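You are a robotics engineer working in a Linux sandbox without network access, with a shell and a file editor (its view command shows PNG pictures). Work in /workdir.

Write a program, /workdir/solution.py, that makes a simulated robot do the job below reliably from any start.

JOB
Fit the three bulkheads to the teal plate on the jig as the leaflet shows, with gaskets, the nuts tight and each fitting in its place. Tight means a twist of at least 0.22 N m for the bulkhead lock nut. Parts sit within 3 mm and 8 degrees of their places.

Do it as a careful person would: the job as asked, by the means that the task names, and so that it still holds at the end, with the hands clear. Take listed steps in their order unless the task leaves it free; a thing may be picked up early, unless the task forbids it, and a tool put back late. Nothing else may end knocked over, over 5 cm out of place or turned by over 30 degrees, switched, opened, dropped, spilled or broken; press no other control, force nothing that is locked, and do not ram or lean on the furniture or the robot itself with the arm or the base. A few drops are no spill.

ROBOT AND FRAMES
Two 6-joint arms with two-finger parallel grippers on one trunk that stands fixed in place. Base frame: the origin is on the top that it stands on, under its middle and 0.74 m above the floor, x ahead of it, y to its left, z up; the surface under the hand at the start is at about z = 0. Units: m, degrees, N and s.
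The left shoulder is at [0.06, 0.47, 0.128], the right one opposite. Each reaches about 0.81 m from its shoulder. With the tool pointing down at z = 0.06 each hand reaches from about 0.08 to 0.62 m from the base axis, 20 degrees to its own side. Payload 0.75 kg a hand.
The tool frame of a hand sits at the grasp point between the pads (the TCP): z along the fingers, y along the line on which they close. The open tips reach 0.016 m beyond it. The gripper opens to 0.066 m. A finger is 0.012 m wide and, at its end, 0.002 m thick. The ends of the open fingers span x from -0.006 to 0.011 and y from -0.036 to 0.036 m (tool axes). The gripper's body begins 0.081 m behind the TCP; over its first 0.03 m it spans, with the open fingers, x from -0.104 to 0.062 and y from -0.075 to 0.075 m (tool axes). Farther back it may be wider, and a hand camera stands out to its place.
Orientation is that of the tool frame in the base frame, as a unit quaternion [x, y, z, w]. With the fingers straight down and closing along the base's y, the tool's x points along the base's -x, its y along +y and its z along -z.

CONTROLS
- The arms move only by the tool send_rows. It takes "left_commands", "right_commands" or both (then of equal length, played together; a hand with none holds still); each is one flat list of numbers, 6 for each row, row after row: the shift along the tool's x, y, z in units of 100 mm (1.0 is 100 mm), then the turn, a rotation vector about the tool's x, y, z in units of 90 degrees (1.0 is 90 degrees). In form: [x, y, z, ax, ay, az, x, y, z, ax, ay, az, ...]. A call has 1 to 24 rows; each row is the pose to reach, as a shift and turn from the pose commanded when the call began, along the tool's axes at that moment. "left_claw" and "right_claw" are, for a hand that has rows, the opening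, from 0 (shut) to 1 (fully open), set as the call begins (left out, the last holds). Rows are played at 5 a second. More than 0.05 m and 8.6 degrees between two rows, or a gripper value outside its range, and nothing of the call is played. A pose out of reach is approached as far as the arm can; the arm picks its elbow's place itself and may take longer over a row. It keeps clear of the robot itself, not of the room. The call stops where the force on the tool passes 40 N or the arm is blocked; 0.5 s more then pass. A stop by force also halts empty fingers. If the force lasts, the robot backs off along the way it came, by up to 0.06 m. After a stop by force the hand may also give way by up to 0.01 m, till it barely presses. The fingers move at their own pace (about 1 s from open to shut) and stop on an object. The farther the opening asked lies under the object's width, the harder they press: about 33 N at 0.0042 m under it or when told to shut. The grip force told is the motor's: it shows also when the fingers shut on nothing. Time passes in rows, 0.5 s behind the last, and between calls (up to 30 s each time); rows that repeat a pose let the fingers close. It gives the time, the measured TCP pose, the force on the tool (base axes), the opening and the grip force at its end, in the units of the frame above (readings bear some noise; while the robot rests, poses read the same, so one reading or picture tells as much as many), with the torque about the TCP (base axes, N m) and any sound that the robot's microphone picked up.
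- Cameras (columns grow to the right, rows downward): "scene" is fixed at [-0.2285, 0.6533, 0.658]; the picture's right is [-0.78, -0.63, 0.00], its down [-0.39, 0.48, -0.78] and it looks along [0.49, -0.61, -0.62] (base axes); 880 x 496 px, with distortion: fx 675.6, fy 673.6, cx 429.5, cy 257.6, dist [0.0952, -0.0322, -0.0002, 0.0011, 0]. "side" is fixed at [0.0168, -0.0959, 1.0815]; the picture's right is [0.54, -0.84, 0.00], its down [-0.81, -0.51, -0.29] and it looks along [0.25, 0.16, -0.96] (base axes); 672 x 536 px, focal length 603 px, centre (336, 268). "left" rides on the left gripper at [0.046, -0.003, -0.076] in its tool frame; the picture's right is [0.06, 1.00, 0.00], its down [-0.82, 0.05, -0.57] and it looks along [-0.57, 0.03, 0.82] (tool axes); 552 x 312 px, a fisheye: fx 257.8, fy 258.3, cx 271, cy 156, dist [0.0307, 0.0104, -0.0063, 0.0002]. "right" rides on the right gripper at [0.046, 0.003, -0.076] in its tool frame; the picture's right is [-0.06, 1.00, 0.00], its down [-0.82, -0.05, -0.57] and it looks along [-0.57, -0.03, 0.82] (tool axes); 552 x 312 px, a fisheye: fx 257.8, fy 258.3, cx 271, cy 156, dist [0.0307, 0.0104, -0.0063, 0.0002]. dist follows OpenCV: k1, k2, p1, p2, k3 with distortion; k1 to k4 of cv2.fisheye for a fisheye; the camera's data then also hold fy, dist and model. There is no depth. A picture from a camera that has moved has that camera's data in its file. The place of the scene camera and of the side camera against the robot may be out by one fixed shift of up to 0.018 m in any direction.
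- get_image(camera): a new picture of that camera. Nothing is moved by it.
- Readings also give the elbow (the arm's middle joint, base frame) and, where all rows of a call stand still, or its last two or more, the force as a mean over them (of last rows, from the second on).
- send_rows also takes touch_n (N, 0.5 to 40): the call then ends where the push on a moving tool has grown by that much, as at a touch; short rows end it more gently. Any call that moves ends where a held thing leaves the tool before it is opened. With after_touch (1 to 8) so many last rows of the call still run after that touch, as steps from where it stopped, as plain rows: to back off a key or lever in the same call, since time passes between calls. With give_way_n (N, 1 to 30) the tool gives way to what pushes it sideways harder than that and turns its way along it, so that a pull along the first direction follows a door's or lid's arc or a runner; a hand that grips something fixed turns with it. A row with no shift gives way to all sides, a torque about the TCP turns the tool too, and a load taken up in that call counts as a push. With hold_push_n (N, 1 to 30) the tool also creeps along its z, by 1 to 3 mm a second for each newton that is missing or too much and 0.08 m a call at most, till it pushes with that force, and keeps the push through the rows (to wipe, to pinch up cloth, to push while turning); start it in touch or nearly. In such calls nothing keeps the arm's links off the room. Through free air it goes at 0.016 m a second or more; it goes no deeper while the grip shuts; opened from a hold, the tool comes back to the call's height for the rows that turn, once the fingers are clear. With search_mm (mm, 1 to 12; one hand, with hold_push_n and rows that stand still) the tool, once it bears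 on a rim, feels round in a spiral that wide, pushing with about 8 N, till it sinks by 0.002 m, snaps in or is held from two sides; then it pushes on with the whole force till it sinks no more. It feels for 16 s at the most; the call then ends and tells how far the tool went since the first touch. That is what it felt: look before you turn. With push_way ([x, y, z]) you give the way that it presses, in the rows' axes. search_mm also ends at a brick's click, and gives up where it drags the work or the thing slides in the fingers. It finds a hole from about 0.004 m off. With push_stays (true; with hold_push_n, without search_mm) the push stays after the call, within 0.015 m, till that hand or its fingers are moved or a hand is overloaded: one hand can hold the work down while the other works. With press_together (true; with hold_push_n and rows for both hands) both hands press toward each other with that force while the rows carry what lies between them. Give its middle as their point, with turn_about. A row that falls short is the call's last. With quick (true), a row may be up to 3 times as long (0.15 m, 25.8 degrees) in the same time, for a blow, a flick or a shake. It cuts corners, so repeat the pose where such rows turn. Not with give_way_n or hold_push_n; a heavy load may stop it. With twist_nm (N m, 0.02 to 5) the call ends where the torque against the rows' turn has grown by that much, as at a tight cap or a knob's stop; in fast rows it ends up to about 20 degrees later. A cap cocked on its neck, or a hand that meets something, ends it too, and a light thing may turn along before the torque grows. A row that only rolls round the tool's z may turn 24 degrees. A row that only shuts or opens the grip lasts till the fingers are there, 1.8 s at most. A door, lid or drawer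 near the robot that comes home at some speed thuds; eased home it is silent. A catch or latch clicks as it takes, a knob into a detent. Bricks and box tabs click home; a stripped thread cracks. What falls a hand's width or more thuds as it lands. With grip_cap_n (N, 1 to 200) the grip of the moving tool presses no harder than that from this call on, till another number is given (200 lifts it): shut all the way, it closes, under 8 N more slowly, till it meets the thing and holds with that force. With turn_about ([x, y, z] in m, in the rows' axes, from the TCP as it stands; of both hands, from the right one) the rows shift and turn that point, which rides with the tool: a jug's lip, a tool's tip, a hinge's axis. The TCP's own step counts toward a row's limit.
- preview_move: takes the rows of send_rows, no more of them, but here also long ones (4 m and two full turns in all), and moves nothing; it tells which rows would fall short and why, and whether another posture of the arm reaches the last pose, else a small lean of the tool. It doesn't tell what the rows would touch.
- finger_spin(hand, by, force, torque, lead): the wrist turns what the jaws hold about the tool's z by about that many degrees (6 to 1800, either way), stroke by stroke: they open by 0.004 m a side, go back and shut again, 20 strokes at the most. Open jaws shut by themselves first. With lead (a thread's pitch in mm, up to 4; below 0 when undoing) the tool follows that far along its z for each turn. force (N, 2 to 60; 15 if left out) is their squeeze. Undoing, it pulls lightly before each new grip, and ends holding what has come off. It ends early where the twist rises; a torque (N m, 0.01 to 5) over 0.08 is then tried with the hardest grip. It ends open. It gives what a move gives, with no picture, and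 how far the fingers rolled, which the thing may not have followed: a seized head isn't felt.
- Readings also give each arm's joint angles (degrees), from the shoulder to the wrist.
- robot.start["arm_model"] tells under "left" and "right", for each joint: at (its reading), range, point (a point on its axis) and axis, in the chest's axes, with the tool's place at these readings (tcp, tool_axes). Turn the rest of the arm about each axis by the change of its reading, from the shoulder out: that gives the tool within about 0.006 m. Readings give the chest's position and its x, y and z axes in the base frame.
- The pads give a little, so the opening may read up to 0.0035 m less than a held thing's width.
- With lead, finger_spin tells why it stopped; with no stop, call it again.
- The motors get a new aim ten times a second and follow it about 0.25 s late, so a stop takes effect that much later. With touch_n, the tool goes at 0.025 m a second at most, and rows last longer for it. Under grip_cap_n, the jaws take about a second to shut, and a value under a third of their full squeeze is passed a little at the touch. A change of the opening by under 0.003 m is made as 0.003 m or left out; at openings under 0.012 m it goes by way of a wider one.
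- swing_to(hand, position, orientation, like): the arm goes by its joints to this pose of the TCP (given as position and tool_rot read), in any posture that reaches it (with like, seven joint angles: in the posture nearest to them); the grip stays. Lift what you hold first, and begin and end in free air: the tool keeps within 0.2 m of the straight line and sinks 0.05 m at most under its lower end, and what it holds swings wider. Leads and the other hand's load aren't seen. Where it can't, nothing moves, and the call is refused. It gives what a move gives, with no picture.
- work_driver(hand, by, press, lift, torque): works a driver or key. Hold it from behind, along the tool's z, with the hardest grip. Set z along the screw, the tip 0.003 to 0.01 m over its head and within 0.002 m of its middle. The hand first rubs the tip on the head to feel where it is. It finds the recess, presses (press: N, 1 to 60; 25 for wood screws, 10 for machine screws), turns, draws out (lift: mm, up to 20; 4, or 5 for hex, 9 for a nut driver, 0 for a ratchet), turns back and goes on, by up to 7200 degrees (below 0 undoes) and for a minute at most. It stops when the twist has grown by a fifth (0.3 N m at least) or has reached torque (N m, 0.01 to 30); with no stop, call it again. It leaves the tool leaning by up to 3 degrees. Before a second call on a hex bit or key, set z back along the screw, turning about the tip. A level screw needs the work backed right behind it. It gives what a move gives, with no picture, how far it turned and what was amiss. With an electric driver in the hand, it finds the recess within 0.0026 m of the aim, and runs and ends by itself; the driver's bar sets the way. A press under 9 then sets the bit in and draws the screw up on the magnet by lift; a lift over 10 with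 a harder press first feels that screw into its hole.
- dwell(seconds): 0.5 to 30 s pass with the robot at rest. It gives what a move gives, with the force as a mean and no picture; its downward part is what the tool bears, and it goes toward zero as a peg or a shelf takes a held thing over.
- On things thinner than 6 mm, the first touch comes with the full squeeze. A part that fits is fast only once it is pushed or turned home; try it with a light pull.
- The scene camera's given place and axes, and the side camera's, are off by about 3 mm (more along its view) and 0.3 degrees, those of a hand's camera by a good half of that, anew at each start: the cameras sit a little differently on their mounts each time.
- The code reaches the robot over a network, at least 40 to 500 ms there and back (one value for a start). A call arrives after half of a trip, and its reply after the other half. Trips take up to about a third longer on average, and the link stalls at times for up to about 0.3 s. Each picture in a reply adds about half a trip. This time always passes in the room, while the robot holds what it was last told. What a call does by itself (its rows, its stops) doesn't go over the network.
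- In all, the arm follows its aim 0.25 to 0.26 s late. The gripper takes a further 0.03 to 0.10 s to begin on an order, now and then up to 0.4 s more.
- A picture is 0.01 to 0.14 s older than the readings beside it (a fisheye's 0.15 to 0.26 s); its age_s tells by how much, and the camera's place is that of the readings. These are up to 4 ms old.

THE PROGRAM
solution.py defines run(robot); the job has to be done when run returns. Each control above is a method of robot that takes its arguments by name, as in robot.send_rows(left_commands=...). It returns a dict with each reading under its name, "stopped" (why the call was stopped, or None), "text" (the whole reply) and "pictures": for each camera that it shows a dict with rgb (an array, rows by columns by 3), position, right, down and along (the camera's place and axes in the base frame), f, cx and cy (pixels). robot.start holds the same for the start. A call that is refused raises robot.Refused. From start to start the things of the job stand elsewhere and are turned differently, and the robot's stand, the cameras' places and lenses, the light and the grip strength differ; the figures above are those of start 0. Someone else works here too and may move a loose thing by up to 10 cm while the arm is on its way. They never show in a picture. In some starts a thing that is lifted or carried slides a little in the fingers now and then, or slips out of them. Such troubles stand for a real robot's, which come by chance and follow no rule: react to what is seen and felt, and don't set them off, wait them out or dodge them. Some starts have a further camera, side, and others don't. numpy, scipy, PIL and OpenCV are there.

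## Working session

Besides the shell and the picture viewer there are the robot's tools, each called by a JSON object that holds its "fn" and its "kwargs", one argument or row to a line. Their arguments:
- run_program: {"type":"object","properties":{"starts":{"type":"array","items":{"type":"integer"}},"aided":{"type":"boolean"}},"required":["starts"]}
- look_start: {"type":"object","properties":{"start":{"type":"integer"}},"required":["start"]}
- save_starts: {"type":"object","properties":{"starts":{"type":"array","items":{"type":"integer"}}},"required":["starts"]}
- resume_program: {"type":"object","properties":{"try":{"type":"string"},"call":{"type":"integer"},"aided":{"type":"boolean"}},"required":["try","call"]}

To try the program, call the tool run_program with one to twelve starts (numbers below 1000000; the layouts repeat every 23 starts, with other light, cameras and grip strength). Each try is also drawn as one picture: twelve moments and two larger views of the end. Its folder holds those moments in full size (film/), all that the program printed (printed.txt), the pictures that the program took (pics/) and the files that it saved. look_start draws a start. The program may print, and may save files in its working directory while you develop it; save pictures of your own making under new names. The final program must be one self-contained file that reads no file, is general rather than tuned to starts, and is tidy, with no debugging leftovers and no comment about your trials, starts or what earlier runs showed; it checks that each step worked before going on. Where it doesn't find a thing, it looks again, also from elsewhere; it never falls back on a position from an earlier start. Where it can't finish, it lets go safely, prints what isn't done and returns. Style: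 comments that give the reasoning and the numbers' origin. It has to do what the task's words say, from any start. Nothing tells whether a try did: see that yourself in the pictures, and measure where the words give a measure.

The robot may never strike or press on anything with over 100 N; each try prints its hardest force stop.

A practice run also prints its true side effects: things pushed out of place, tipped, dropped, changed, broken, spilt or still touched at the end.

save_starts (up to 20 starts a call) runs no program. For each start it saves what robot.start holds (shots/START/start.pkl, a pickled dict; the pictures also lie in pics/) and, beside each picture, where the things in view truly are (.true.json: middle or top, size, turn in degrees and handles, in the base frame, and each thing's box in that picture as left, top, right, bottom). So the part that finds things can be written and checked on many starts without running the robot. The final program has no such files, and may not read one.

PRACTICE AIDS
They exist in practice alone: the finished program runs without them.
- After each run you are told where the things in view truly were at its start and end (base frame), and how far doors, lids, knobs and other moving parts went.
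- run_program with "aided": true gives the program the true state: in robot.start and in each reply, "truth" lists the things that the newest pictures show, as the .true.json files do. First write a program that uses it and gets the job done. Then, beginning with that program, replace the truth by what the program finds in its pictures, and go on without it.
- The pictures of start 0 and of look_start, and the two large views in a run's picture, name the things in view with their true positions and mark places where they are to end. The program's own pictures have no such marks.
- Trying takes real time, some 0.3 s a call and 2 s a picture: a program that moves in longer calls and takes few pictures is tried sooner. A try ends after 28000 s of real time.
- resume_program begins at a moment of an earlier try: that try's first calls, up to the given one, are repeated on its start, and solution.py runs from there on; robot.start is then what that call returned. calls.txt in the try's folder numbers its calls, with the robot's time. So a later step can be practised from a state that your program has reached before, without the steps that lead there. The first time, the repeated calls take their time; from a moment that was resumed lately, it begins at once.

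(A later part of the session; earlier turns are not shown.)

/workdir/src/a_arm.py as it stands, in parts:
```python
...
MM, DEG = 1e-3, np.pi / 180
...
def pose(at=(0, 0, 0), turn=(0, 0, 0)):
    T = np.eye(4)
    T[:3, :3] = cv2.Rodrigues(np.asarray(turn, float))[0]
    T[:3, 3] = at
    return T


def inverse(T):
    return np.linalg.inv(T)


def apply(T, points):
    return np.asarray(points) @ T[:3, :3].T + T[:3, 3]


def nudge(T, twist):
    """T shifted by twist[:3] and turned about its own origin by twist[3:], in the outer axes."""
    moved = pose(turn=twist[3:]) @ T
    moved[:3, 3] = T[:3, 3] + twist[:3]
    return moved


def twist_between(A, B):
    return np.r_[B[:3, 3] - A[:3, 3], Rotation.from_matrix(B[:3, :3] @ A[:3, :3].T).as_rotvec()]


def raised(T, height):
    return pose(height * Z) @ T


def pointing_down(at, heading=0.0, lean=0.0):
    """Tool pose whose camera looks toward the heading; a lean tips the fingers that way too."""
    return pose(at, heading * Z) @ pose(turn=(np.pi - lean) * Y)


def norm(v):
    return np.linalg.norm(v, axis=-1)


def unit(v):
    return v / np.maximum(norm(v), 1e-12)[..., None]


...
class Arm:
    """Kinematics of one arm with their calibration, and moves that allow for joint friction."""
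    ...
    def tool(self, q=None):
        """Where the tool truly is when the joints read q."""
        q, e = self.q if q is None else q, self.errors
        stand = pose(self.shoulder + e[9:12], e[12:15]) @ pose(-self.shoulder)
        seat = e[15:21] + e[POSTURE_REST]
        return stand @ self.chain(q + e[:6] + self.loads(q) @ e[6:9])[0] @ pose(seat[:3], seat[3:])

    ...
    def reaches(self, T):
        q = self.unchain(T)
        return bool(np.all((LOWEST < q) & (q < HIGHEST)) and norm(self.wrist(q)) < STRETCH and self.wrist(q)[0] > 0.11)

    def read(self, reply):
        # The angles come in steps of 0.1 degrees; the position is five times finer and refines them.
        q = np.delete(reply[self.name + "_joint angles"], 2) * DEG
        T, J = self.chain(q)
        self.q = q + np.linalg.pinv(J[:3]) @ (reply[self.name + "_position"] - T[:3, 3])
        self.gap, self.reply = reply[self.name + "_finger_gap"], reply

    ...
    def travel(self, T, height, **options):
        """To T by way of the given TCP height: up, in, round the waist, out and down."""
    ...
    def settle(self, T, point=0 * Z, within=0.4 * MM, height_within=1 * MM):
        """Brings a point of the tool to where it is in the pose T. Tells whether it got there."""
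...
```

View /workdir/v/a.png

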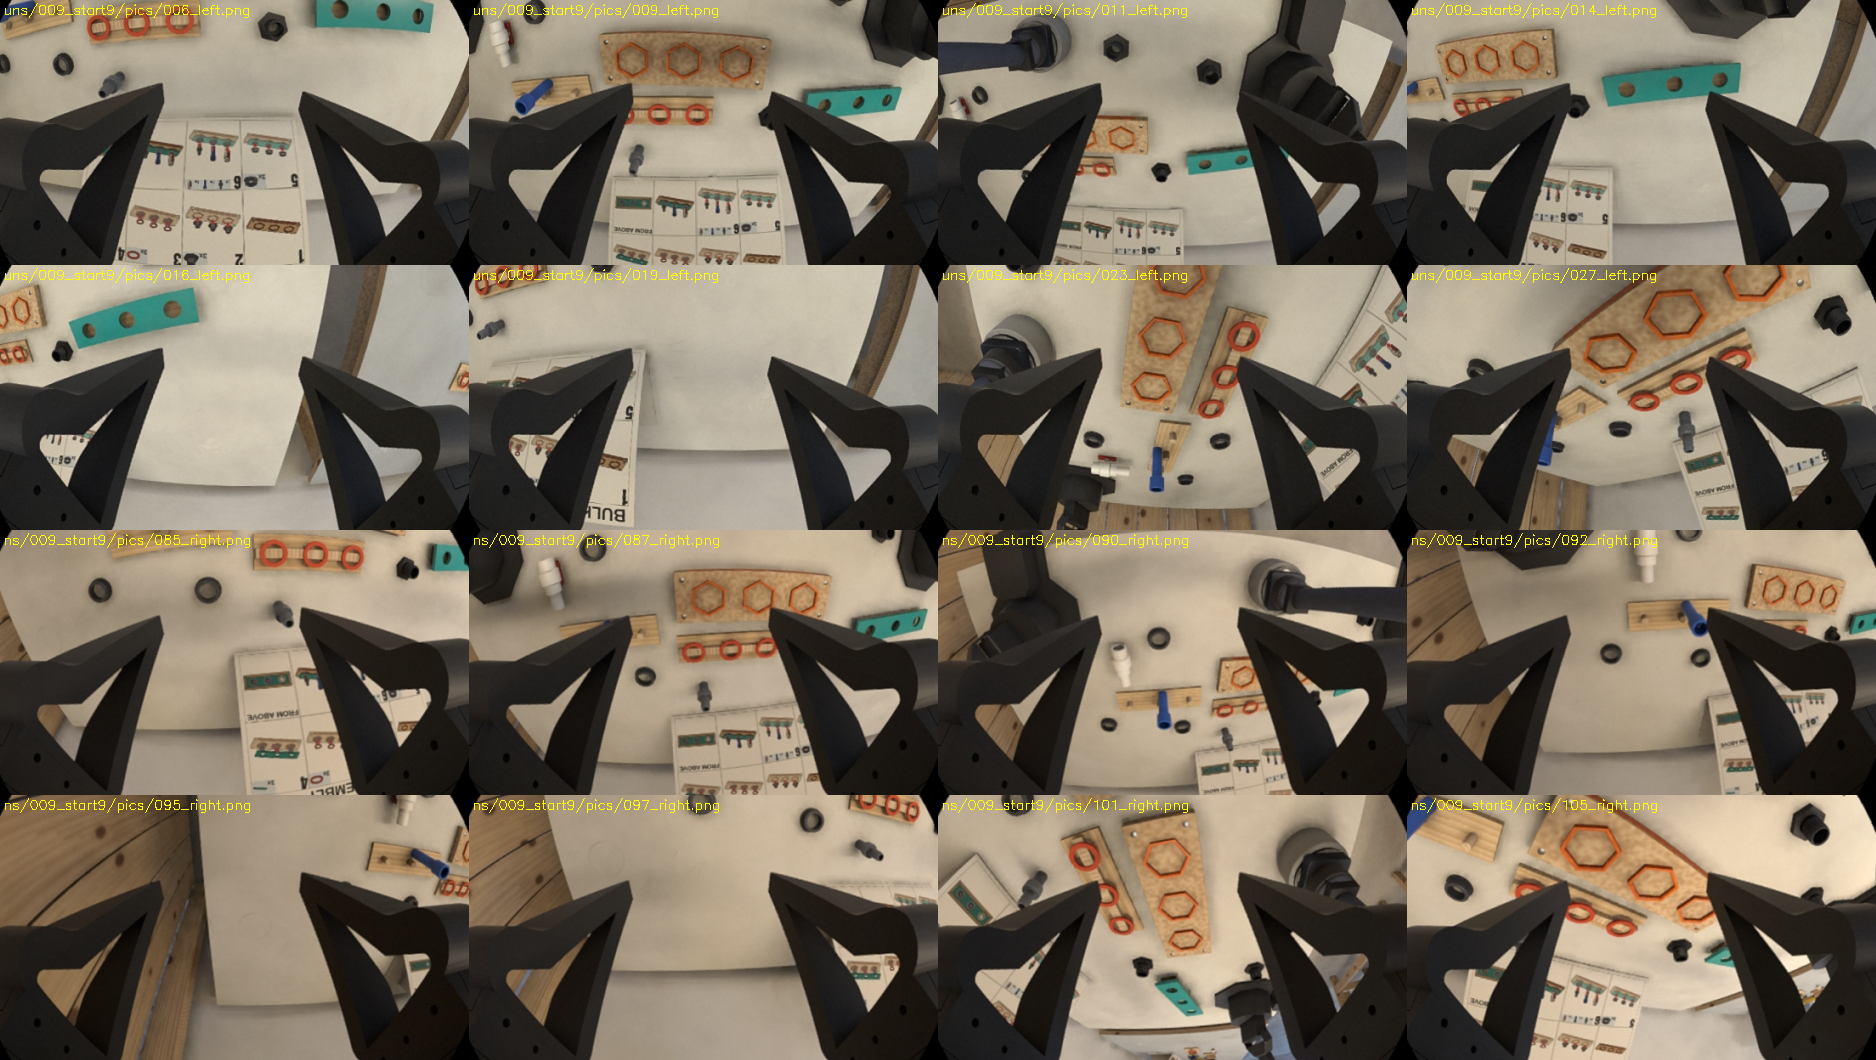

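```bash
cd /workdir && cat > src/b_shapes.py <<'E'


# ---------------------------------------------------------------- shapes (sizes given in mm)

# Typical colours, for a table of (185, 183, 175). "shade" is the inside of the white valve.
PALETTE = dict(table=(185, 183, 175), wood=(175, 140, 100), orange=(190, 95, 35), red=(175, 60, 40),
               teal=(55, 140, 132), black=(42, 42, 44), grey=(80, 82, 88), blue=(35, 65, 135),
               white=(215, 213, 208), shade=(110, 108, 104))
COLOUR = {name: number for number, name in enumerate(PALETTE)}
LOG_COLOUR = np.log(np.array(list(PALETTE.values())) + 8.0)
FAR = 9.0  # the depth of a ray that hits nothing


class Circle:
    def __init__(self, diameter, x=0):
        self.radius, self.centre = diameter / 2 * MM, np.array([x * MM, 0])

    def span(self, eye, rays):
        """The depths at which rays enter and leave the outline, seen along z."""
        off = eye[:2] - self.centre
        a, b = np.maximum((rays[:, :2] ** 2).sum(1), 1e-12), rays[:, :2] @ off
        root = b * b - a * (off @ off - self.radius ** 2)
        half = np.sqrt(np.maximum(root, 0))
        return np.where(root > 0, (-b - half) / a, FAR), np.where(root > 0, (half - b) / a, -FAR)

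    def rim(self, spacing):
        """Points on the outline and its directions there."""
        turns = np.linspace(0, 2 * np.pi, max(16, int(2 * np.pi * self.radius / spacing)), endpoint=False)
        out = np.c_[np.cos(turns), np.sin(turns)]
        return self.centre + self.radius * out, out[:, ::-1] * [-1, 1]

    def uprights(self, eye):
        """Where the upright edges of the silhouette stand."""
        off = eye[:2] - self.centre
        if norm(off) < 1.2 * self.radius:
            return np.zeros((0, 2))
        turns = np.arctan2(off[1], off[0]) + np.array([1, -1]) * np.arccos(self.radius / norm(off))
        return self.centre + self.radius * np.c_[np.cos(turns), np.sin(turns)]


class Polygon:
    """Convex and anticlockwise; the methods are those of Circle."""

    def __init__(self, corners):
        self.corners = np.array(corners) * MM
        self.sides = np.roll(self.corners, -1, 0) - self.corners
        self.normals = unit(self.sides[:, ::-1] * [1, -1])

    def span(self, eye, rays):
        slope = rays[:, :2] @ self.normals.T + 1e-12
        depth = (self.normals * (self.corners - eye[:2])).sum(1) / slope
        return np.where(slope < 0, depth, -FAR).max(1), np.where(slope > 0, depth, FAR).min(1)

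    def rim(self, spacing):
        points = [np.linspace(corner, corner + side, int(norm(side) / spacing) + 3)[1:-1]
                  for corner, side in zip(self.corners, self.sides)]
        return np.vstack(points), np.repeat(unit(self.sides), [len(p) for p in points], 0)

    def uprights(self, eye):
        return self.corners


def hexagon(flats, x=0):
    turns = (np.arange(6) + 0.5) * 60 * DEG
    return Polygon(np.c_[np.cos(turns), np.sin(turns)] * flats / np.sqrt(3) + [x, 0])


def box(length, width, x=0):
    return Polygon(np.array([[1, -1], [1, 1], [-1, 1], [-1, -1]]) * [length / 2, width / 2] + [x, 0])


class Solid:
    """An outline drawn up from z0 to z1, less its holes."""

    def __init__(self, colour, z0, z1, outer, *holes):
        self.colour, self.inner = COLOUR[colour], COLOUR["shade" if colour == "white" else colour]
        self.z0, self.z1, self.outer, self.holes = z0 * MM, z1 * MM, outer, holes
        spacing = (6 if len(outer.rim(3 * MM)[0]) > 100 else 3) * MM
        rims = [outer.rim(spacing)] + [hole.rim(3 * MM) for hole in holes]
        flat, ways = (np.vstack(column) for column in zip(*rims))
        self.points = np.vstack([np.insert(flat, 2, z, 1) for z in (self.z0, self.z1)])
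        self.ways = np.tile(np.insert(ways, 2, 0, 1), (2, 1))

    def hit(self, eye, rays):
        """Depth and colour of what each ray meets first."""
        ends = (np.array([[self.z0], [self.z1]]) - eye[2]) / (rays[:, 2] + 1e-12)
        near, far = self.outer.span(eye, rays)
        near, far = np.maximum(near, ends.min(0)), np.minimum(far, ends.max(0))
        colour = np.full(len(rays), self.colour)
        for hole in self.holes:
            enter, leave = hole.span(eye, rays)
            inside = (enter <= near) & (near < leave)
            near[inside], colour[inside] = leave[inside], self.inner
        return np.where((0 < near) & (near < far), near, FAR), colour

    def edges(self, eye):
        """Points that may lie on an edge as seen from the eye, and the edge's direction."""
        feet = self.outer.uprights(eye)
        heights = np.arange(self.z0 + 1.5 * MM, self.z1 - 1 * MM, 3 * MM)
        points = np.c_[np.repeat(feet, len(heights), 0), np.tile(heights, len(feet))]
        return np.vstack([self.points, points]), np.vstack([self.ways, np.tile(Z, (len(points), 1))])


def tube(colour, bore, *stages):
    """Round stages, each a diameter and the height where it ends, about one bore."""
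    floors = [0] + [top for _, top in stages]
    return [Solid(colour, floor, top, Circle(diameter), Circle(bore)) for floor, (diameter, top) in zip(floors, stages)]


# Measured from close pictures. Each origin is in the middle of the underside; the long things
# lie along x, and the valve's handle is at +x.
PITCH = 85
STATIONS = (-PITCH, 0, PITCH)
SHAPES = dict(
    jig=[Solid("wood", 0, 18, box(280, 88.7))]
    + [Solid("orange", 18, 24, hexagon(54, x), hexagon(46, x)) for x in STATIONS],
    bulkhead=[Solid("black", 0, 8, hexagon(44), Circle(21)), Solid("black", 8, 32, Circle(27.7), Circle(21))],
    gasket=tube("red", 30, (44, 4)),
    plate=[Solid("teal", 0, 8, box(250, 58), *[Circle(31, x) for x in STATIONS])],
    nut=tube("black", 30.5, (46, 4), (40, 15)),
    barb=tube("grey", 11, (20, 29), (30, 42), (17.7, 73)),
    pipe=tube("blue", 16, (20, 72)) + [Solid("blue", 72, 95, Circle(28.5), Circle(20.5))],
    valve=tube("white", 16, (20, 26), (28.5, 38), (36, 65)) + [Solid("white", 65, 88, Circle(29), Circle(20.5)),
           Solid("white", 47, 57, box(9, 10, 21.5)), Solid("red", 30, 74, box(8, 10, 30))])


class Part:
    def __init__(self, kind, T):
        self.kind, self.T, self.solids = kind, T, SHAPES[kind]
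        self.cloud = np.vstack([solid.points for solid in self.solids])
        self.middle = (self.cloud.min(0) + self.cloud.max(0)) / 2
        self.radius = norm(self.cloud - self.middle).max() + 2 * MM
        self.height = self.cloud[:, 2].max()
        self.score = 0.0

    def centre(self):
        return apply(self.T, self.middle)

    def points(self):
        return apply(self.T, self.cloud)


def cast(parts, eye, rays):
    """Depth, colour and index of the part that each ray meets first."""
    depth, colour, who = np.full(len(rays), FAR), np.zeros(len(rays), int), np.full(len(rays), -1)
    for index, part in enumerate(parts):
        off = part.centre() - eye
        near = np.nonzero(off @ off - (rays @ off) ** 2 < part.radius ** 2)[0]
        own_eye, own_rays = apply(inverse(part.T), eye), rays[near] @ part.T[:3, :3]
        for solid in part.solids if len(near) else []:
            its_depth, its_colour = solid.hit(own_eye, own_rays)
            nearer = its_depth < depth[near]
            hits = near[nearer]
            depth[hits], colour[hits], who[hits] = its_depth[nearer], its_colour[nearer], index
    return depth, colour, who
E
cat > src/c_view.py <<'E'


# ---------------------------------------------------------------- pictures

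# The silhouette of one finger, from its back over the tip to its far edge (tool frame, y from
# the pad), and further points that take in the knuckle. Triangulated from the hand cameras.
FINGER = np.array([[21.5, 24, -43], [9.15, 0.3, 16.45], [-0.45, -0.4, 14.7], [-22.9, 5.5, -50.7]]) * MM
KNUCKLE = np.array([[-20, 6, -66], [10, 90, -72], [33, 90, -49], [32, 20, -48], [22.5, 20, -34]]) * MM
EDGE = np.dtype([("own", float, 3), ("pixel", float, 2), ("normal", float, 2), ("inside", int), ("outside", int)])


def camera_pose(picture):
    turn = Rotation.from_matrix(np.c_[picture["right"], picture["down"], picture["along"]])
    return pose(picture["position"], turn.as_rotvec())


def sample(image, pixels, how=cv2.INTER_LINEAR):
    pixels = pixels.astype(np.float32)
    return cv2.remap(image, pixels[..., 0], pixels[..., 1], how, borderMode=cv2.BORDER_REPLICATE)


def step_weights(edges):
    """Weights on the log colours that make the expected step across each edge count 1.

    Where the hue changes, brightness counts little: shadows change that as well."""
    step = LOG_COLOUR[edges["outside"]] - LOG_COLOUR[edges["inside"]]
    grey = step.mean(1, keepdims=True)
    weights = step - grey * np.where(norm(step - grey) > 0.3, 0.9, 0)[:, None]
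    return weights / (weights * step).sum(1, keepdims=True)


def faint(edges):
    """White on the table: by the light it is the brighter or the darker of the two."""
    return (edges["inside"] == COLOUR["white"]) & (edges["outside"] == COLOUR["table"])


class View:
    """A picture of a hand's fisheye camera. T is the camera's pose, q the arm's reading."""

    def __init__(self, picture, arm, q, mount):
        self.arm, self.q, self.gap, self.T = arm, q, arm.gap, mount
        self.focal = np.array([picture["f"], picture["fy"]])
        self.middle, self.bend = np.array([picture["cx"], picture["cy"]]), picture["dist"]
        # Blur mixes light, not pixel values, so edges lie true only in linear light.
        self.light = cv2.GaussianBlur((picture["rgb"].astype(np.float32) / 255) ** 2.2, (0, 0), 0.6)
        self.logs = np.log(255 * self.light ** (1 / 2.2) + 8)
        rows, columns = np.indices(self.light.shape[:2])
        free = (np.hypot(columns - self.middle[0], rows - self.middle[1]) < 1.09 * self.focal[0]).astype(np.uint8)
        for corners in self.fingers(np.vstack([FINGER[1:], KNUCKLE])):
            border = np.linspace(corners, np.roll(corners, -1, 0), 8, axis=1).reshape(-1, 3)
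            cv2.fillPoly(free, [self.project(border).round().astype(np.int32)], 0)
        self.free = cv2.erode(free, np.ones((7, 7), np.uint8), borderValue=0) > 0

    def fingers(self, points):
        return [(points + self.gap / 2 * Y) * [1, side, 1] for side in (1, -1)]

    @property
    def eye(self):
        return self.T[:3, 3]

    def stretch(self, angle):
        return 1 + np.polyval([*self.bend[::-1], 0], angle * angle)

    def project(self, points):
        seen = (np.asarray(points) - self.eye) @ self.T[:3, :3]
        angle = np.minimum(np.arctan2(norm(seen[..., :2]), seen[..., 2]), 1.5)
        return unit(seen[..., :2]) * (angle * self.stretch(angle))[..., None] * self.focal + self.middle

    def rays(self, pixels):
        off = (np.atleast_2d(pixels) - self.middle) / self.focal
        angle = norm(off)
        for _ in range(5):
            angle = norm(off) / self.stretch(angle)
        return np.c_[unit(off) * np.sin(angle)[:, None], np.cos(angle)] @ self.T[:3, :3].T

    def at_height(self, pixels, z):
        rays = self.rays(pixels)
        return self.eye + rays * ((z - self.eye[2]) / np.minimum(rays[:, 2:], -1e-3))

    def shows(self, pixels):
        column, row = np.clip(np.round(pixels), 0, np.array(self.free.shape[::-1]) - 1).astype(int).T
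        return self.free[row, column]

    def outline(self, part, others=()):
        """The part's visible edges between two colours; the normals point off the part."""
        own_eye = apply(inverse(part.T), self.eye)
        own, ways = (np.vstack(column) for column in zip(*[solid.edges(own_eye) for solid in part.solids]))
        points = apply(part.T, own)
        keep = self.shows(self.project(points))
        own, points, ways = own[keep], points[keep], ways[keep] @ part.T[:3, :3].T
        rays = unit(points - self.eye)
        across = unit(np.cross(rays, ways))
        # Two rays graze the edge, and two more make sure that no other edge is within 1.6 pixels.
        fan = rays + np.array([-1.6, -0.05, 0.05, 1.6])[:, None, None] / self.focal[0] * across
        parts = [part] + [other for other in others if other is not part]
        depth, colour, who = (a.reshape(4, -1) for a in cast(parts, self.eye, unit(fan.reshape(-1, 3))))
        first = depth[1] < depth[2]
        keep = ((colour[0] == colour[1]) & (colour[1] != colour[2]) & (colour[2] == colour[3])
                & (abs(depth[1:3].min(0) - norm(points - self.eye)) < 3 * MM) & (np.where(first, who[1], who[2]) == 0))
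        edges = np.zeros(len(own), EDGE)
        edges["own"], edges["pixel"] = own, self.project(points)
        edges["normal"] = self.normals(points, ways, across * np.where(first, 1, -1)[:, None])
        edges["inside"], edges["outside"] = np.where(first, colour[1:3], colour[2:0:-1])
        return edges[keep]

    def normals(self, points, ways, outward):
        pixels = self.project(points)
        normals = unit(self.project(points + 1e-4 * ways) - pixels)[:, ::-1] * [1, -1]
        return normals * np.sign(((self.project(points + 1e-4 * outward) - pixels) * normals).sum(1))[:, None]

    def best_shift(self, edges, reach):
        """The shift in the picture that lays the edges best on colour steps, and how well (0 to 1)."""
        edges = edges[::len(edges) // 120 + 1]
        steps = np.arange(-reach, reach + 1, 1.5)
        shifts = np.stack(np.meshgrid(steps, steps), -1).reshape(-1, 2)
        out, inn = (sample(self.logs, (edges["pixel"] + side * edges["normal"])[:, None] + shifts) for side in (1.7, -1.7))
        strength = ((out - inn) * step_weights(edges)[:, None]).sum(2)
        strength[faint(edges)] = abs(strength[faint(edges)])
        scores = np.clip(strength / 0.6, -0.3, 1).mean(0)
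        return shifts[scores.argmax()], scores.max()

    def match(self, edges, reach):
        """Moves each edge along its normal to the nearest step of its kind; drops those with none."""
        if not len(edges):
            return edges
        offsets = np.arange(-reach - 2, reach + 2.01, 0.5)
        line = edges["pixel"][:, None] + edges["normal"][:, None] * offsets[:, None]
        light, logs = sample(self.light, line, cv2.INTER_CUBIC), sample(self.logs, line)
        strength = ((logs[:, 8:] - logs[:, :-8]) * step_weights(edges)[:, None]).sum(2)
        strength[faint(edges)] = abs(strength[faint(edges)])
        offsets, each = offsets[4:-4], np.arange(len(edges))
        best = np.argmax(np.minimum(strength, 1) * (1 - 0.4 * (offsets / reach) ** 2) + 0.05 * strength, 1)
        # Near that step the edge is where the light changes fastest, to a part of a pixel.
        level = (light * unit(light[each, best + 8] - light[each, best])[:, None]).sum(2)
        slope = level[:, 6:-2] - level[:, 2:-6]
        peak = np.argmax(np.where(abs(np.arange(len(offsets)) - best[:, None]) <= 3, slope, -9), 1).clip(1, len(offsets) - 2)
        before, top, after = (slope[each, peak + k] for k in (-1, 0, 1))
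        offset = offsets[peak] + 0.25 * (before - after) / np.minimum(before - 2 * top + after, -1e-6)
        found = edges.copy()
        found["pixel"] += found["normal"] * offset[:, None]
        return found[(strength[each, best] > 0.25) & (top >= np.maximum(before, after))]

    def misfit(self, points, found):
        """Pixels from the found edges to their points, and how that changes as a point shifts."""
        def along_normal(moved):
            return ((self.project(moved) - found["pixel"]) * found["normal"]).sum(-1)

        misfit = along_normal(points)
        return misfit, ((along_normal(points + 1e-5 * np.eye(3)[:, None]) - misfit) / 1e-5).T

    def finger_edges(self):
        """The outline of the open fingers; T has to be the camera's pose in the tool frame."""
        pieces = []
        for side, corners in zip((1, -1), self.fingers(FINGER)):
            for a, b, span in zip(corners, corners[1:], ((0.3, 0.95, 14), (0.3, 0.7, 3), (0.06, 0.6, 14))):
                edges = np.zeros(span[2], EDGE)
                edges["own"] = a + np.linspace(*span)[:, None] * (b - a)
                edges["pixel"], edges["inside"] = self.project(edges["own"]), COLOUR["black"]
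                way = unit(self.project(edges["own"] + 1e-4 * (b - a)) - edges["pixel"])
                edges["normal"] = way[:, ::-1] * [-side, side]
                pieces.append(edges)
        return np.concatenate(pieces)


def fit(view, parts, others, doubt, reaches, shifts=None):
    """Lays the parts' outlines on the picture's edges by robust least squares.

    The unknowns are a twist of the camera, a twist of each part, and by how many pixels each
    outline looks too wide. doubt is the covariance of the twists. The parts and the view are
    moved; the twists are returned with their new covariance. Each part's score becomes the
    share of its outline that is borne out."""
    camera, starts, count = view.T, [part.T for part in parts], len(doubt)
    prior = block_diag(np.linalg.inv(doubt), np.eye(len(parts)) / 0.2 ** 2)
    unknown = np.zeros(len(prior))
    for reach in reaches:
        outlines = [view.outline(part, others) for part in parts]
        for edges, shift in zip(outlines, shifts or []):
            edges["pixel"] += shift
        matches = [view.match(edges, reach) for edges in outlines]
        for round_ in range(3):
            normal, gradient = prior.copy(), prior @ unknown
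            for k, (part, found) in enumerate(zip(parts, matches)):
                points = apply(part.T, found["own"])
                misfit, slope = view.misfit(points, found)
                misfit += unknown[count + k]
                J = np.zeros((len(found), len(unknown)))
                J[:, :6] = -np.c_[slope, np.cross(points - view.eye, slope)]
                J[:, 6 * k + 6:6 * k + 12] = np.c_[slope, np.cross(points - part.T[:3, 3], slope)]
                J[:, count + k] = 1
                # Neighbouring points err alike, so an outline counts as 60 points of half a pixel at most.
                weight = min(1, 60 / max(len(found), 1)) / 0.5 ** 2 / np.where(faint(found), 4, 1)
                if round_ or not shifts:
                    weight = weight / (1 + (3 * misfit / reach) ** 2)
                normal += J.T @ (J * weight[:, None])
                gradient += J.T @ (weight * misfit)
                part.score = (abs(misfit) < 1).sum() / max(len(outlines[k]), 15)
            unknown -= np.linalg.solve(normal, gradient)
            view.T = nudge(camera, unknown[:6])
            for k, part in enumerate(parts):
                part.T = nudge(starts[k], unknown[6 * k + 6:6 * k + 12])
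        shifts = None
    return unknown[:count], np.linalg.inv(normal)[:count, :count]
E
cat > src/x4.py <<'E'
import pickle
np.set_printoptions(precision=1,suppress=True,linewidth=170)
def view_pose(x,y,heading=0,dist=.4,lean=0):
    T=pointing_down([x,y,0],heading*DEG,lean*DEG);return T@pose(-np.array([.046-.29*dist,0,-.076+.956*dist]))
def run(robot):
    LOG=[('start',None,robot.start)];rng=np.random.default_rng(int(robot.start['left_position'][2]*1e4))
    A={h:Arm(robot,h) for h in('left','right')};S=[]
    def park(a): a.travel(pointing_down([.28,.38*a.side,.28]),.25)
    park(A['right'])
    for a in A.values():
        s=a.side
        for x,y,hd,d,l in ((.38,.15,0,.38,0),(.21,.07,0,.36,0),(.21,.05,-90,.32,10),(.25,.05,-30,.3,25),(.04,.22,0,.4,0),(.24,.38,0,.38,0),(.42,.42,10,.38,0)):
            T=view_pose(x,y*s,hd*s,d,l)
            if not a.reaches(T): print('no reach',x,y);continue
            ok=a.travel(T,.22)
            if not ok: print(a.reply['text'][:400])
            r=robot.get_image(camera=a.name);LOG.append(('pic',a.name,r,a.q.copy(),a.gap))
        r,hd=(.5,-70)
        T=pointing_down([.06+r*np.cos(hd*DEG),s*(.47+r*np.sin(hd*DEG)),.15],rng.uniform(-1,1));pt=np.array([0,0,.03])
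        a.travel(raised(T,.02),.2);f=a.step
        def cnt(step,**k):
            q=a.q;f(step,**k);S.append((step,a.q-q,a.extra_lag.copy(),twist_between(T@pose(pt),a.tool()@pose(pt))))
        a.step=cnt;a.settle(T,pt,.3*MM);del a.step;S.append(None)
        park(a)
    pickle.dump(LOG,open('log.pkl','wb'));pickle.dump(S,open('steps.pkl','wb'))
E
cat src/a_arm.py src/x4.py > solution.py
```

```text
(no output)
```

{"fn": "run_program", "kwargs": {
  "starts": [1,2,3,7,9,12,15,17],
  "aided": true
}}

```text
start 1: the program ran to its end; ended at 155 s after 67 calls; force stops 0; side effects: none; picture: runs/010_start1/film.png
truly, at the start (base frame, m): bulkhead plate middle [0.193, 0.333, 0.024], turned -95.0 degrees; small bulkhead middle [0.044, 0.118, 0.016], turned 116.0 degrees; bulkhead gasket middle [0.264, 0.078, 0.019], turned -94.0 degrees; small bulkhead middle [0.328, 0.153, 0.016], turned -93.0 degrees; bulkhead gasket middle [0.26, 0.008, 0.019], turned -94.0 degrees; small bulkhead middle [0.329, 0.301, 0.016], turned 3.0 degrees; bulkhead gasket middle [0.255, -0.062, 0.019], turned -94.0 degrees; drain valve middle [0.41, -0.297, 0.044], turned 104.0 degrees; overflow pipe middle [0.132, -0.359, 0.048], turned 140.0 degrees; return barb middle [0.281, -0.418, 0.037], turned -34.0 degrees; bulkhead lock nut middle [0.023, -0.265, 0.008], turned 172.0 degrees; bulkhead lock nut middle [0.09, -0.104, 0.008], turned 158.0 degrees; bulkhead lock nut middle [0.319, -0.207, 0.008], turned -73.0 degrees; bulkhead leaflet middle [0.487, 0.096, 0.133], turned -94.0 degrees; gasket board middle [0.26, 0.008, 0.009], turned -94.0 degrees; fitting board middle [0.225, -0.28, 0.014], turned -90.0 degrees
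truly, at the end (base frame, m): bulkhead plate middle [0.193, 0.333, 0.024], turned -95.0 degrees; small bulkhead middle [0.044, 0.118, 0.016], turned 116.0 degrees; bulkhead gasket middle [0.264, 0.078, 0.019], turned -94.0 degrees; small bulkhead middle [0.328, 0.153, 0.016], turned -93.0 degrees; bulkhead gasket middle [0.26, 0.008, 0.019], turned -94.0 degrees; small bulkhead middle [0.329, 0.301, 0.016], turned 3.0 degrees; bulkhead gasket middle [0.255, -0.062, 0.019], turned -94.0 degrees; drain valve middle [0.41, -0.297, 0.044], turned 104.0 degrees; overflow pipe middle [0.132, -0.359, 0.048], turned 140.0 degrees; return barb middle [0.281, -0.418, 0.037], turned -34.0 degrees; bulkhead lock nut middle [0.023, -0.265, 0.008], turned 172.0 degrees; bulkhead lock nut middle [0.09, -0.104, 0.008], turned 158.0 degrees; bulkhead lock nut middle [0.319, -0.207, 0.008], turned -73.0 degrees; plate rest middle [0.193, 0.333, 0.01], turned -95.0 degrees; fitting board middle [0.225, -0.28, 0.014], turned -90.0 degrees; bulkhead leaflet middle [0.487, 0.096, 0.133], turned -94.0 degrees

start 2: the program ran to its end; ended at 135 s after 69 calls; force stops 0; side effects: none; picture: runs/010_start2/film.png
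truly, at the start (base frame, m): bulkhead plate middle [0.25, 0.306, 0.024], turned -91.0 degrees; small bulkhead middle [0.121, 0.145, 0.016], turned -59.0 degrees; bulkhead gasket middle [0.31, 0.066, 0.019], turned -92.0 degrees; small bulkhead middle [0.385, 0.342, 0.016], turned -12.0 degrees; bulkhead gasket middle [0.308, -0.004, 0.019], turned -92.0 degrees; small bulkhead middle [0.156, 0.309, 0.016], turned 153.0 degrees; bulkhead gasket middle [0.305, -0.074, 0.019], turned -92.0 degrees; drain valve middle [0.236, -0.269, 0.044], turned -11.0 degrees; overflow pipe middle [0.369, -0.214, 0.056], turned -174.0 degrees; return barb middle [0.392, 0.031, 0.037], turned -55.0 degrees; bulkhead lock nut middle [0.328, -0.452, 0.008], turned 159.0 degrees; bulkhead lock nut middle [-0.017, -0.22, 0.008], turned 19.0 degrees; bulkhead lock nut middle [0.221, -0.348, 0.008], turned 33.0 degrees; gasket board middle [0.308, -0.004, 0.009], turned -92.0 degrees; plate rest middle [0.25, 0.306, 0.01], turned -91.0 degrees; bulkhead leaflet middle [0.569, 0.105, 0.133], turned -81.0 degrees
truly, at the end (base frame, m): bulkhead plate middle [0.25, 0.306, 0.024], turned -91.0 degrees; small bulkhead middle [0.121, 0.145, 0.016], turned -59.0 degrees; bulkhead gasket middle [0.31, 0.066, 0.019], turned -92.0 degrees; small bulkhead middle [0.385, 0.342, 0.016], turned -12.0 degrees; bulkhead gasket middle [0.308, -0.004, 0.019], turned -92.0 degrees; small bulkhead middle [0.156, 0.309, 0.016], turned 153.0 degrees; bulkhead gasket middle [0.305, -0.074, 0.019], turned -92.0 degrees; drain valve middle [0.236, -0.269, 0.044], turned -11.0 degrees; overflow pipe middle [0.369, -0.214, 0.056], turned -174.0 degrees; return barb middle [0.392, 0.031, 0.037], turned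 -55.0 degrees; bulkhead lock nut middle [0.328, -0.452, 0.008], turned 159.0 degrees; bulkhead lock nut middle [-0.017, -0.22, 0.008], turned 19.0 degrees; bulkhead lock nut middle [0.221, -0.348, 0.008], turned 33.0 degrees; plate rest middle [0.25, 0.306, 0.01], turned -91.0 degrees; fitting board middle [0.378, -0.248, 0.014], turned -111.0 degrees; bulkhead leaflet middle [0.569, 0.105, 0.133], turned -81.0 degrees

start 3: the program ran to its end; ended at 122 s after 64 calls; force stops 0; side effects: none; picture: runs/010_start3/film.png
truly, at the start (base frame, m): bulkhead plate middle [0.282, 0.247, 0.024], turned -61.0 degrees; small bulkhead middle [0.15, 0.357, 0.016], turned 1.0 degrees; bulkhead gasket middle [0.315, 0.07, 0.019], turned -90.0 degrees; small bulkhead middle [0.08, 0.087, 0.016], turned 40.0 degrees; bulkhead gasket middle [0.315, 0.0, 0.019], turned -90.0 degrees; small bulkhead middle [-0.012, 0.245, 0.016], turned -103.0 degrees; bulkhead gasket middle [0.315, -0.07, 0.019], turned -90.0 degrees; drain valve middle [0.071, -0.336, 0.044], turned 8.0 degrees; overflow pipe middle [0.111, -0.174, 0.048], turned -176.0 degrees; return barb middle [0.295, -0.235, 0.045], turned 101.0 degrees; bulkhead lock nut middle [0.194, -0.318, 0.008], turned 34.0 degrees; bulkhead lock nut middle [0.39, -0.066, 0.008], turned 172.0 degrees; bulkhead lock nut middle [0.45, -0.25, 0.008], turned 95.0 degrees; bulkhead leaflet middle [0.537, 0.094, 0.133], turned -91.0 degrees; gasket board middle [0.315, 0.0, 0.009], turned -90.0 degrees; plate rest middle [0.282, 0.247, 0.01], turned -61.0 degrees
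truly, at the end (base frame, m): bulkhead plate middle [0.282, 0.247, 0.024], turned -61.0 degrees; small bulkhead middle [0.15, 0.357, 0.016], turned 1.0 degrees; bulkhead gasket middle [0.315, 0.07, 0.019], turned -90.0 degrees; small bulkhead middle [0.08, 0.087, 0.016], turned 40.0 degrees; bulkhead gasket middle [0.315, 0.0, 0.019], turned -90.0 degrees; small bulkhead middle [-0.012, 0.245, 0.016], turned -103.0 degrees; bulkhead gasket middle [0.315, -0.07, 0.019], turned -90.0 degrees; drain valve middle [0.071, -0.336, 0.044], turned 8.0 degrees; overflow pipe middle [0.111, -0.174, 0.048], turned -176.0 degrees; return barb middle [0.295, -0.235, 0.045], turned 101.0 degrees; bulkhead lock nut middle [0.194, -0.318, 0.008], turned 34.0 degrees; bulkhead lock nut middle [0.39, -0.066, 0.008], turned 172.0 degrees; bulkhead lock nut middle [0.45, -0.25, 0.008], turned 95.0 degrees; fitting board middle [0.276, -0.293, 0.014], turned -92.0 degrees; plate rest middle [0.282, 0.247, 0.01], turned -61.0 degrees; bulkhead leaflet middle [0.537, 0.094, 0.133], turned -91.0 degrees

start 7: the program ran to its end; ended at 118 s after 60 calls; force stops 0; side effects: none; picture: runs/010_start7/film.png
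truly, at the start (base frame, m): bulkhead plate middle [0.299, 0.117, 0.024], turned -79.0 degrees; small bulkhead middle [0.104, 0.243, 0.016], turned -87.0 degrees; bulkhead gasket middle [0.323, -0.074, 0.019], turned -96.0 degrees; small bulkhead middle [0.432, -0.035, 0.016], turned -8.0 degrees; bulkhead gasket middle [0.316, -0.144, 0.019], turned -96.0 degrees; small bulkhead middle [0.064, 0.138, 0.016], turned -46.0 degrees; bulkhead gasket middle [0.309, -0.213, 0.019], turned -96.0 degrees; drain valve middle [0.274, -0.501, 0.052], turned 151.0 degrees; overflow pipe middle [0.13, -0.103, 0.048], turned 131.0 degrees; return barb middle [0.241, -0.368, 0.045], turned -154.0 degrees; bulkhead lock nut middle [0.354, -0.412, 0.008], turned -82.0 degrees; bulkhead lock nut middle [0.359, -0.6, 0.008], turned 174.0 degrees; bulkhead lock nut middle [0.127, -0.268, 0.008], turned -9.0 degrees; fitting board middle [0.25, -0.41, 0.014], turned -74.0 degrees; gasket board middle [0.316, -0.144, 0.009], turned -96.0 degrees; bulkhead leaflet middle [0.585, -0.103, 0.133], turned -94.0 degrees
truly, at the end (base frame, m): bulkhead plate middle [0.299, 0.117, 0.024], turned -79.0 degrees; small bulkhead middle [0.104, 0.243, 0.016], turned -87.0 degrees; bulkhead gasket middle [0.323, -0.074, 0.019], turned -96.0 degrees; small bulkhead middle [0.432, -0.035, 0.016], turned -8.0 degrees; bulkhead gasket middle [0.316, -0.144, 0.019], turned -96.0 degrees; small bulkhead middle [0.064, 0.138, 0.016], turned -46.0 degrees; bulkhead gasket middle [0.309, -0.213, 0.019], turned -96.0 degrees; drain valve middle [0.274, -0.501, 0.052], turned 151.0 degrees; overflow pipe middle [0.13, -0.103, 0.048], turned 131.0 degrees; return barb middle [0.241, -0.368, 0.045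], turned -154.0 degrees; bulkhead lock nut middle [0.354, -0.412, 0.008], turned -82.0 degrees; bulkhead lock nut middle [0.359, -0.6, 0.008], turned 174.0 degrees; bulkhead lock nut middle [0.127, -0.268, 0.008], turned -9.0 degrees; fitting board middle [0.25, -0.41, 0.014], turned -74.0 degrees; gasket board middle [0.316, -0.144, 0.009], turned -96.0 degrees; plate rest middle [0.299, 0.117, 0.01], turned -79.0 degrees

start 9: the program ran to its end; ended at 110 s after 54 calls; force stops 0; side effects: none; picture: runs/010_start9/film.png
truly, at the start (base frame, m): bulkhead plate middle [0.253, 0.404, 0.024], turned -80.0 degrees; small bulkhead middle [0.021, 0.133, 0.016], turned 147.0 degrees; bulkhead gasket middle [0.31, 0.077, 0.019], turned -89.0 degrees; small bulkhead middle [0.059, 0.301, 0.016], turned 163.0 degrees; bulkhead gasket middle [0.312, 0.007, 0.019], turned -89.0 degrees; small bulkhead middle [0.316, 0.222, 0.016], turned -129.0 degrees; bulkhead gasket middle [0.314, -0.063, 0.019], turned -89.0 degrees; drain valve middle [0.152, -0.294, 0.026], turned -89.0 degrees; overflow pipe middle [0.25, -0.218, 0.056], turned -163.0 degrees; return barb middle [0.411, -0.045, 0.037], turned -170.0 degrees; bulkhead lock nut middle [0.11, -0.22, 0.008], turned 27.0 degrees; bulkhead lock nut middle [0.355, -0.366, 0.008], turned -24.0 degrees; bulkhead lock nut middle [0.377, -0.169, 0.008], turned -66.0 degrees; gasket board middle [0.312, 0.007, 0.009], turned -89.0 degrees; bulkhead leaflet middle [0.591, 0.088, 0.133], turned -87.0 degrees; fitting board middle [0.271, -0.226, 0.014], turned -89.0 degrees
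truly, at the end (base frame, m): bulkhead plate middle [0.253, 0.404, 0.024], turned -80.0 degrees; small bulkhead middle [0.021, 0.133, 0.016], turned 147.0 degrees; bulkhead gasket middle [0.31, 0.077, 0.019], turned -89.0 degrees; small bulkhead middle [0.059, 0.301, 0.016], turned 163.0 degrees; bulkhead gasket middle [0.312, 0.007, 0.019], turned -89.0 degrees; small bulkhead middle [0.316, 0.222, 0.016], turned -129.0 degrees; bulkhead gasket middle [0.314, -0.063, 0.019], turned -89.0 degrees; drain valve middle [0.152, -0.294, 0.026], turned -89.0 degrees; overflow pipe middle [0.25, -0.218, 0.056], turned -163.0 degrees; return barb middle [0.411, -0.045, 0.037], turned -170.0 degrees; bulkhead lock nut middle [0.11, -0.22, 0.008], turned 27.0 degrees; bulkhead lock nut middle [0.355, -0.366, 0.008], turned -24.0 degrees; bulkhead lock nut middle [0.377, -0.169, 0.008], turned -66.0 degrees; plate rest middle [0.253, 0.404, 0.01], turned -80.0 degrees; fitting board middle [0.271, -0.226, 0.014], turned -89.0 degrees

start 12: the program ran to its end; ended at 133 s after 60 calls; force stops 0; side effects: none; picture: runs/010_start12/film.png
truly, at the start (base frame, m): bulkhead plate middle [0.251, 0.131, 0.024], turned -89.0 degrees; small bulkhead middle [0.373, -0.002, 0.016], turned -15.0 degrees; bulkhead gasket middle [0.315, -0.08, 0.019], turned -90.0 degrees; small bulkhead middle [0.401, -0.107, 0.016], turned -127.0 degrees; bulkhead gasket middle [0.315, -0.15, 0.019], turned -90.0 degrees; small bulkhead middle [0.045, 0.141, 0.016], turned 55.0 degrees; bulkhead gasket middle [0.315, -0.22, 0.019], turned -90.0 degrees; drain valve middle [0.392, -0.219, 0.044], turned 8.0 degrees; overflow pipe middle [0.318, -0.29, 0.048],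 turned -40.0 degrees; return barb middle [0.183, -0.367, 0.037], turned 98.0 degrees; bulkhead lock nut middle [0.347, -0.405, 0.008], turned -100.0 degrees; bulkhead lock nut middle [0.154, -0.613, 0.008], turned 66.0 degrees; bulkhead lock nut middle [0.096, -0.223, 0.008], turned -23.0 degrees; plate rest middle [0.251, 0.131, 0.01], turned -89.0 degrees; gasket board middle [0.315, -0.15, 0.009], turned -90.0 degrees; bulkhead leaflet middle [0.563, -0.102, 0.133], turned -93.0 degrees
truly, at the end (base frame, m): bulkhead plate middle [0.251, 0.131, 0.024], turned -89.0 degrees; small bulkhead middle [0.373, -0.002, 0.016], turned -15.0 degrees; bulkhead gasket middle [0.315, -0.08, 0.019], turned -90.0 degrees; small bulkhead middle [0.401, -0.107, 0.016], turned -127.0 degrees; bulkhead gasket middle [0.315, -0.15, 0.019], turned -90.0 degrees; small bulkhead middle [0.045, 0.141, 0.016], turned 55.0 degrees; bulkhead gasket middle [0.315, -0.22, 0.019], turned -90.0 degrees; drain valve middle [0.392, -0.219, 0.044], turned 8.0 degrees; overflow pipe middle [0.318, -0.29, 0.048], turned -40.0 degrees; return barb middle [0.183, -0.367, 0.037], turned 98.0 degrees; bulkhead lock nut middle [0.347, -0.405, 0.008], turned -100.0 degrees; bulkhead lock nut middle [0.154, -0.613, 0.008], turned 66.0 degrees; bulkhead lock nut middle [0.096, -0.223, 0.008], turned -23.0 degrees; fitting board middle [0.275, -0.43, 0.014], turned -90.0 degrees; gasket board middle [0.315, -0.15, 0.009], turned -90.0 degrees; plate rest middle [0.251, 0.131, 0.01], turned -89.0 degrees

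start 15: the program ran to its end; ended at 142 s after 64 calls; force stops 0; side effects: none; picture: runs/010_start15/film.png
truly, at the start (base frame, m): bulkhead plate middle [0.255, 0.247, 0.024], turned -89.0 degrees; small bulkhead middle [0.482, 0.185, 0.016], turned 123.0 degrees; bulkhead gasket middle [0.311, 0.046, 0.019], turned -93.0 degrees; small bulkhead middle [0.11, 0.226, 0.016], turned -90.0 degrees; bulkhead gasket middle [0.308, -0.024, 0.019], turned -93.0 degrees; small bulkhead middle [0.132, 0.117, 0.016], turned -174.0 degrees; bulkhead gasket middle [0.305, -0.094, 0.019], turned -93.0 degrees; drain valve middle [0.133, -0.184, 0.044], turned -103.0 degrees; overflow pipe middle [0.384, -0.273, 0.012], turned -114.0 degrees; return barb middle [0.421, 0.016, 0.037], turned 41.0 degrees; bulkhead lock nut middle [0.453, -0.438, 0.008], turned -61.0 degrees; bulkhead lock nut middle [0.414, -0.169, 0.008], turned 82.0 degrees; bulkhead lock nut middle [0.157, -0.347, 0.008], turned -109.0 degrees; plate rest middle [0.255, 0.247, 0.01], turned -89.0 degrees; gasket board middle [0.308, -0.024, 0.009], turned -93.0 degrees; fitting board middle [0.299, -0.293, 0.014], turned -103.0 degrees
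truly, at the end (base frame, m): bulkhead plate middle [0.255, 0.247, 0.024], turned -89.0 degrees; small bulkhead middle [0.482, 0.185, 0.016], turned 123.0 degrees; bulkhead gasket middle [0.311, 0.046, 0.019], turned -93.0 degrees; small bulkhead middle [0.11, 0.226, 0.016], turned -90.0 degrees; bulkhead gasket middle [0.308, -0.024, 0.019], turned -93.0 degrees; small bulkhead middle [0.132, 0.117, 0.016], turned -174.0 degrees; bulkhead gasket middle [0.305, -0.094, 0.019], turned -93.0 degrees; drain valve middle [0.133, -0.184, 0.044], turned -103.0 degrees; overflow pipe middle [0.384, -0.273, 0.012], turned -114.0 degrees; return barb middle [0.421, 0.016, 0.037], turned 41.0 degrees; bulkhead lock nut middle [0.453, -0.438, 0.008], turned -61.0 degrees; bulkhead lock nut middle [0.414, -0.169, 0.008], turned 82.0 degrees; bulkhead lock nut middle [0.157, -0.347, 0.008], turned -109.0 degrees; fitting board middle [0.299, -0.293, 0.014], turned -103.0 degrees; plate rest middle [0.255, 0.247, 0.01], turned -89.0 degrees; bulkhead leaflet middle [0.582, -0.115, 0.133], turned -86.0 degrees

start 17: the program ran to its end; ended at 143 s after 63 calls; force stops 0; side effects: none; picture: runs/010_start17/film.png
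truly, at the start (base frame, m): bulkhead plate middle [0.292, 0.302, 0.024], turned -82.0 degrees; small bulkhead middle [0.389, 0.22, 0.016], turned 49.0 degrees; bulkhead gasket middle [0.307, 0.096, 0.019], turned -92.0 degrees; small bulkhead middle [0.094, 0.129, 0.016], turned -122.0 degrees; bulkhead gasket middle [0.304, 0.026, 0.019], turned -92.0 degrees; small bulkhead middle [0.143, 0.324, 0.016], turned -105.0 degrees; bulkhead gasket middle [0.302, -0.044, 0.019], turned -92.0 degrees; drain valve middle [0.078, -0.251, 0.044], turned 110.0 degrees; overflow pipe middle [0.246, -0.25, 0.056], turned -106.0 degrees; return barb middle [0.391, 0.061, 0.037], turned 6.0 degrees; bulkhead lock nut middle [0.127, -0.123, 0.008], turned 146.0 degrees; bulkhead lock nut middle [0.145, -0.349, 0.008], turned -38.0 degrees; bulkhead lock nut middle [0.34, -0.176, 0.008], turned 65.0 degrees; gasket board middle [0.304, 0.026, 0.009], turned -92.0 degrees; fitting board middle [0.24, -0.211, 0.014], turned -85.0 degrees; bulkhead leaflet middle [0.589, 0.038, 0.133], turned -97.0 degrees
truly, at the end (base frame, m): bulkhead plate middle [0.292, 0.302, 0.024], turned -82.0 degrees; small bulkhead middle [0.389, 0.22, 0.016], turned 49.0 degrees; bulkhead gasket middle [0.307, 0.096, 0.019], turned -92.0 degrees; small bulkhead middle [0.094, 0.129, 0.016], turned -122.0 degrees; bulkhead gasket middle [0.304, 0.026, 0.019], turned -92.0 degrees; small bulkhead middle [0.143, 0.324, 0.016], turned -105.0 degrees; bulkhead gasket middle [0.302, -0.044, 0.019], turned -92.0 degrees; drain valve middle [0.078, -0.251, 0.044], turned 110.0 degrees; overflow pipe middle [0.246, -0.25, 0.056], turned -106.0 degrees; return barb middle [0.391, 0.061, 0.037], turned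 6.0 degrees; bulkhead lock nut middle [0.127, -0.123, 0.008], turned 146.0 degrees; bulkhead lock nut middle [0.145, -0.349, 0.008], turned -38.0 degrees; bulkhead lock nut middle [0.34, -0.176, 0.008], turned 65.0 degrees; plate rest middle [0.292, 0.302, 0.01], turned -82.0 degrees; fitting board middle [0.24, -0.211, 0.014], turned -85.0 degrees; gasket board middle [0.304, 0.026, 0.009], turned -92.0 degrees
```

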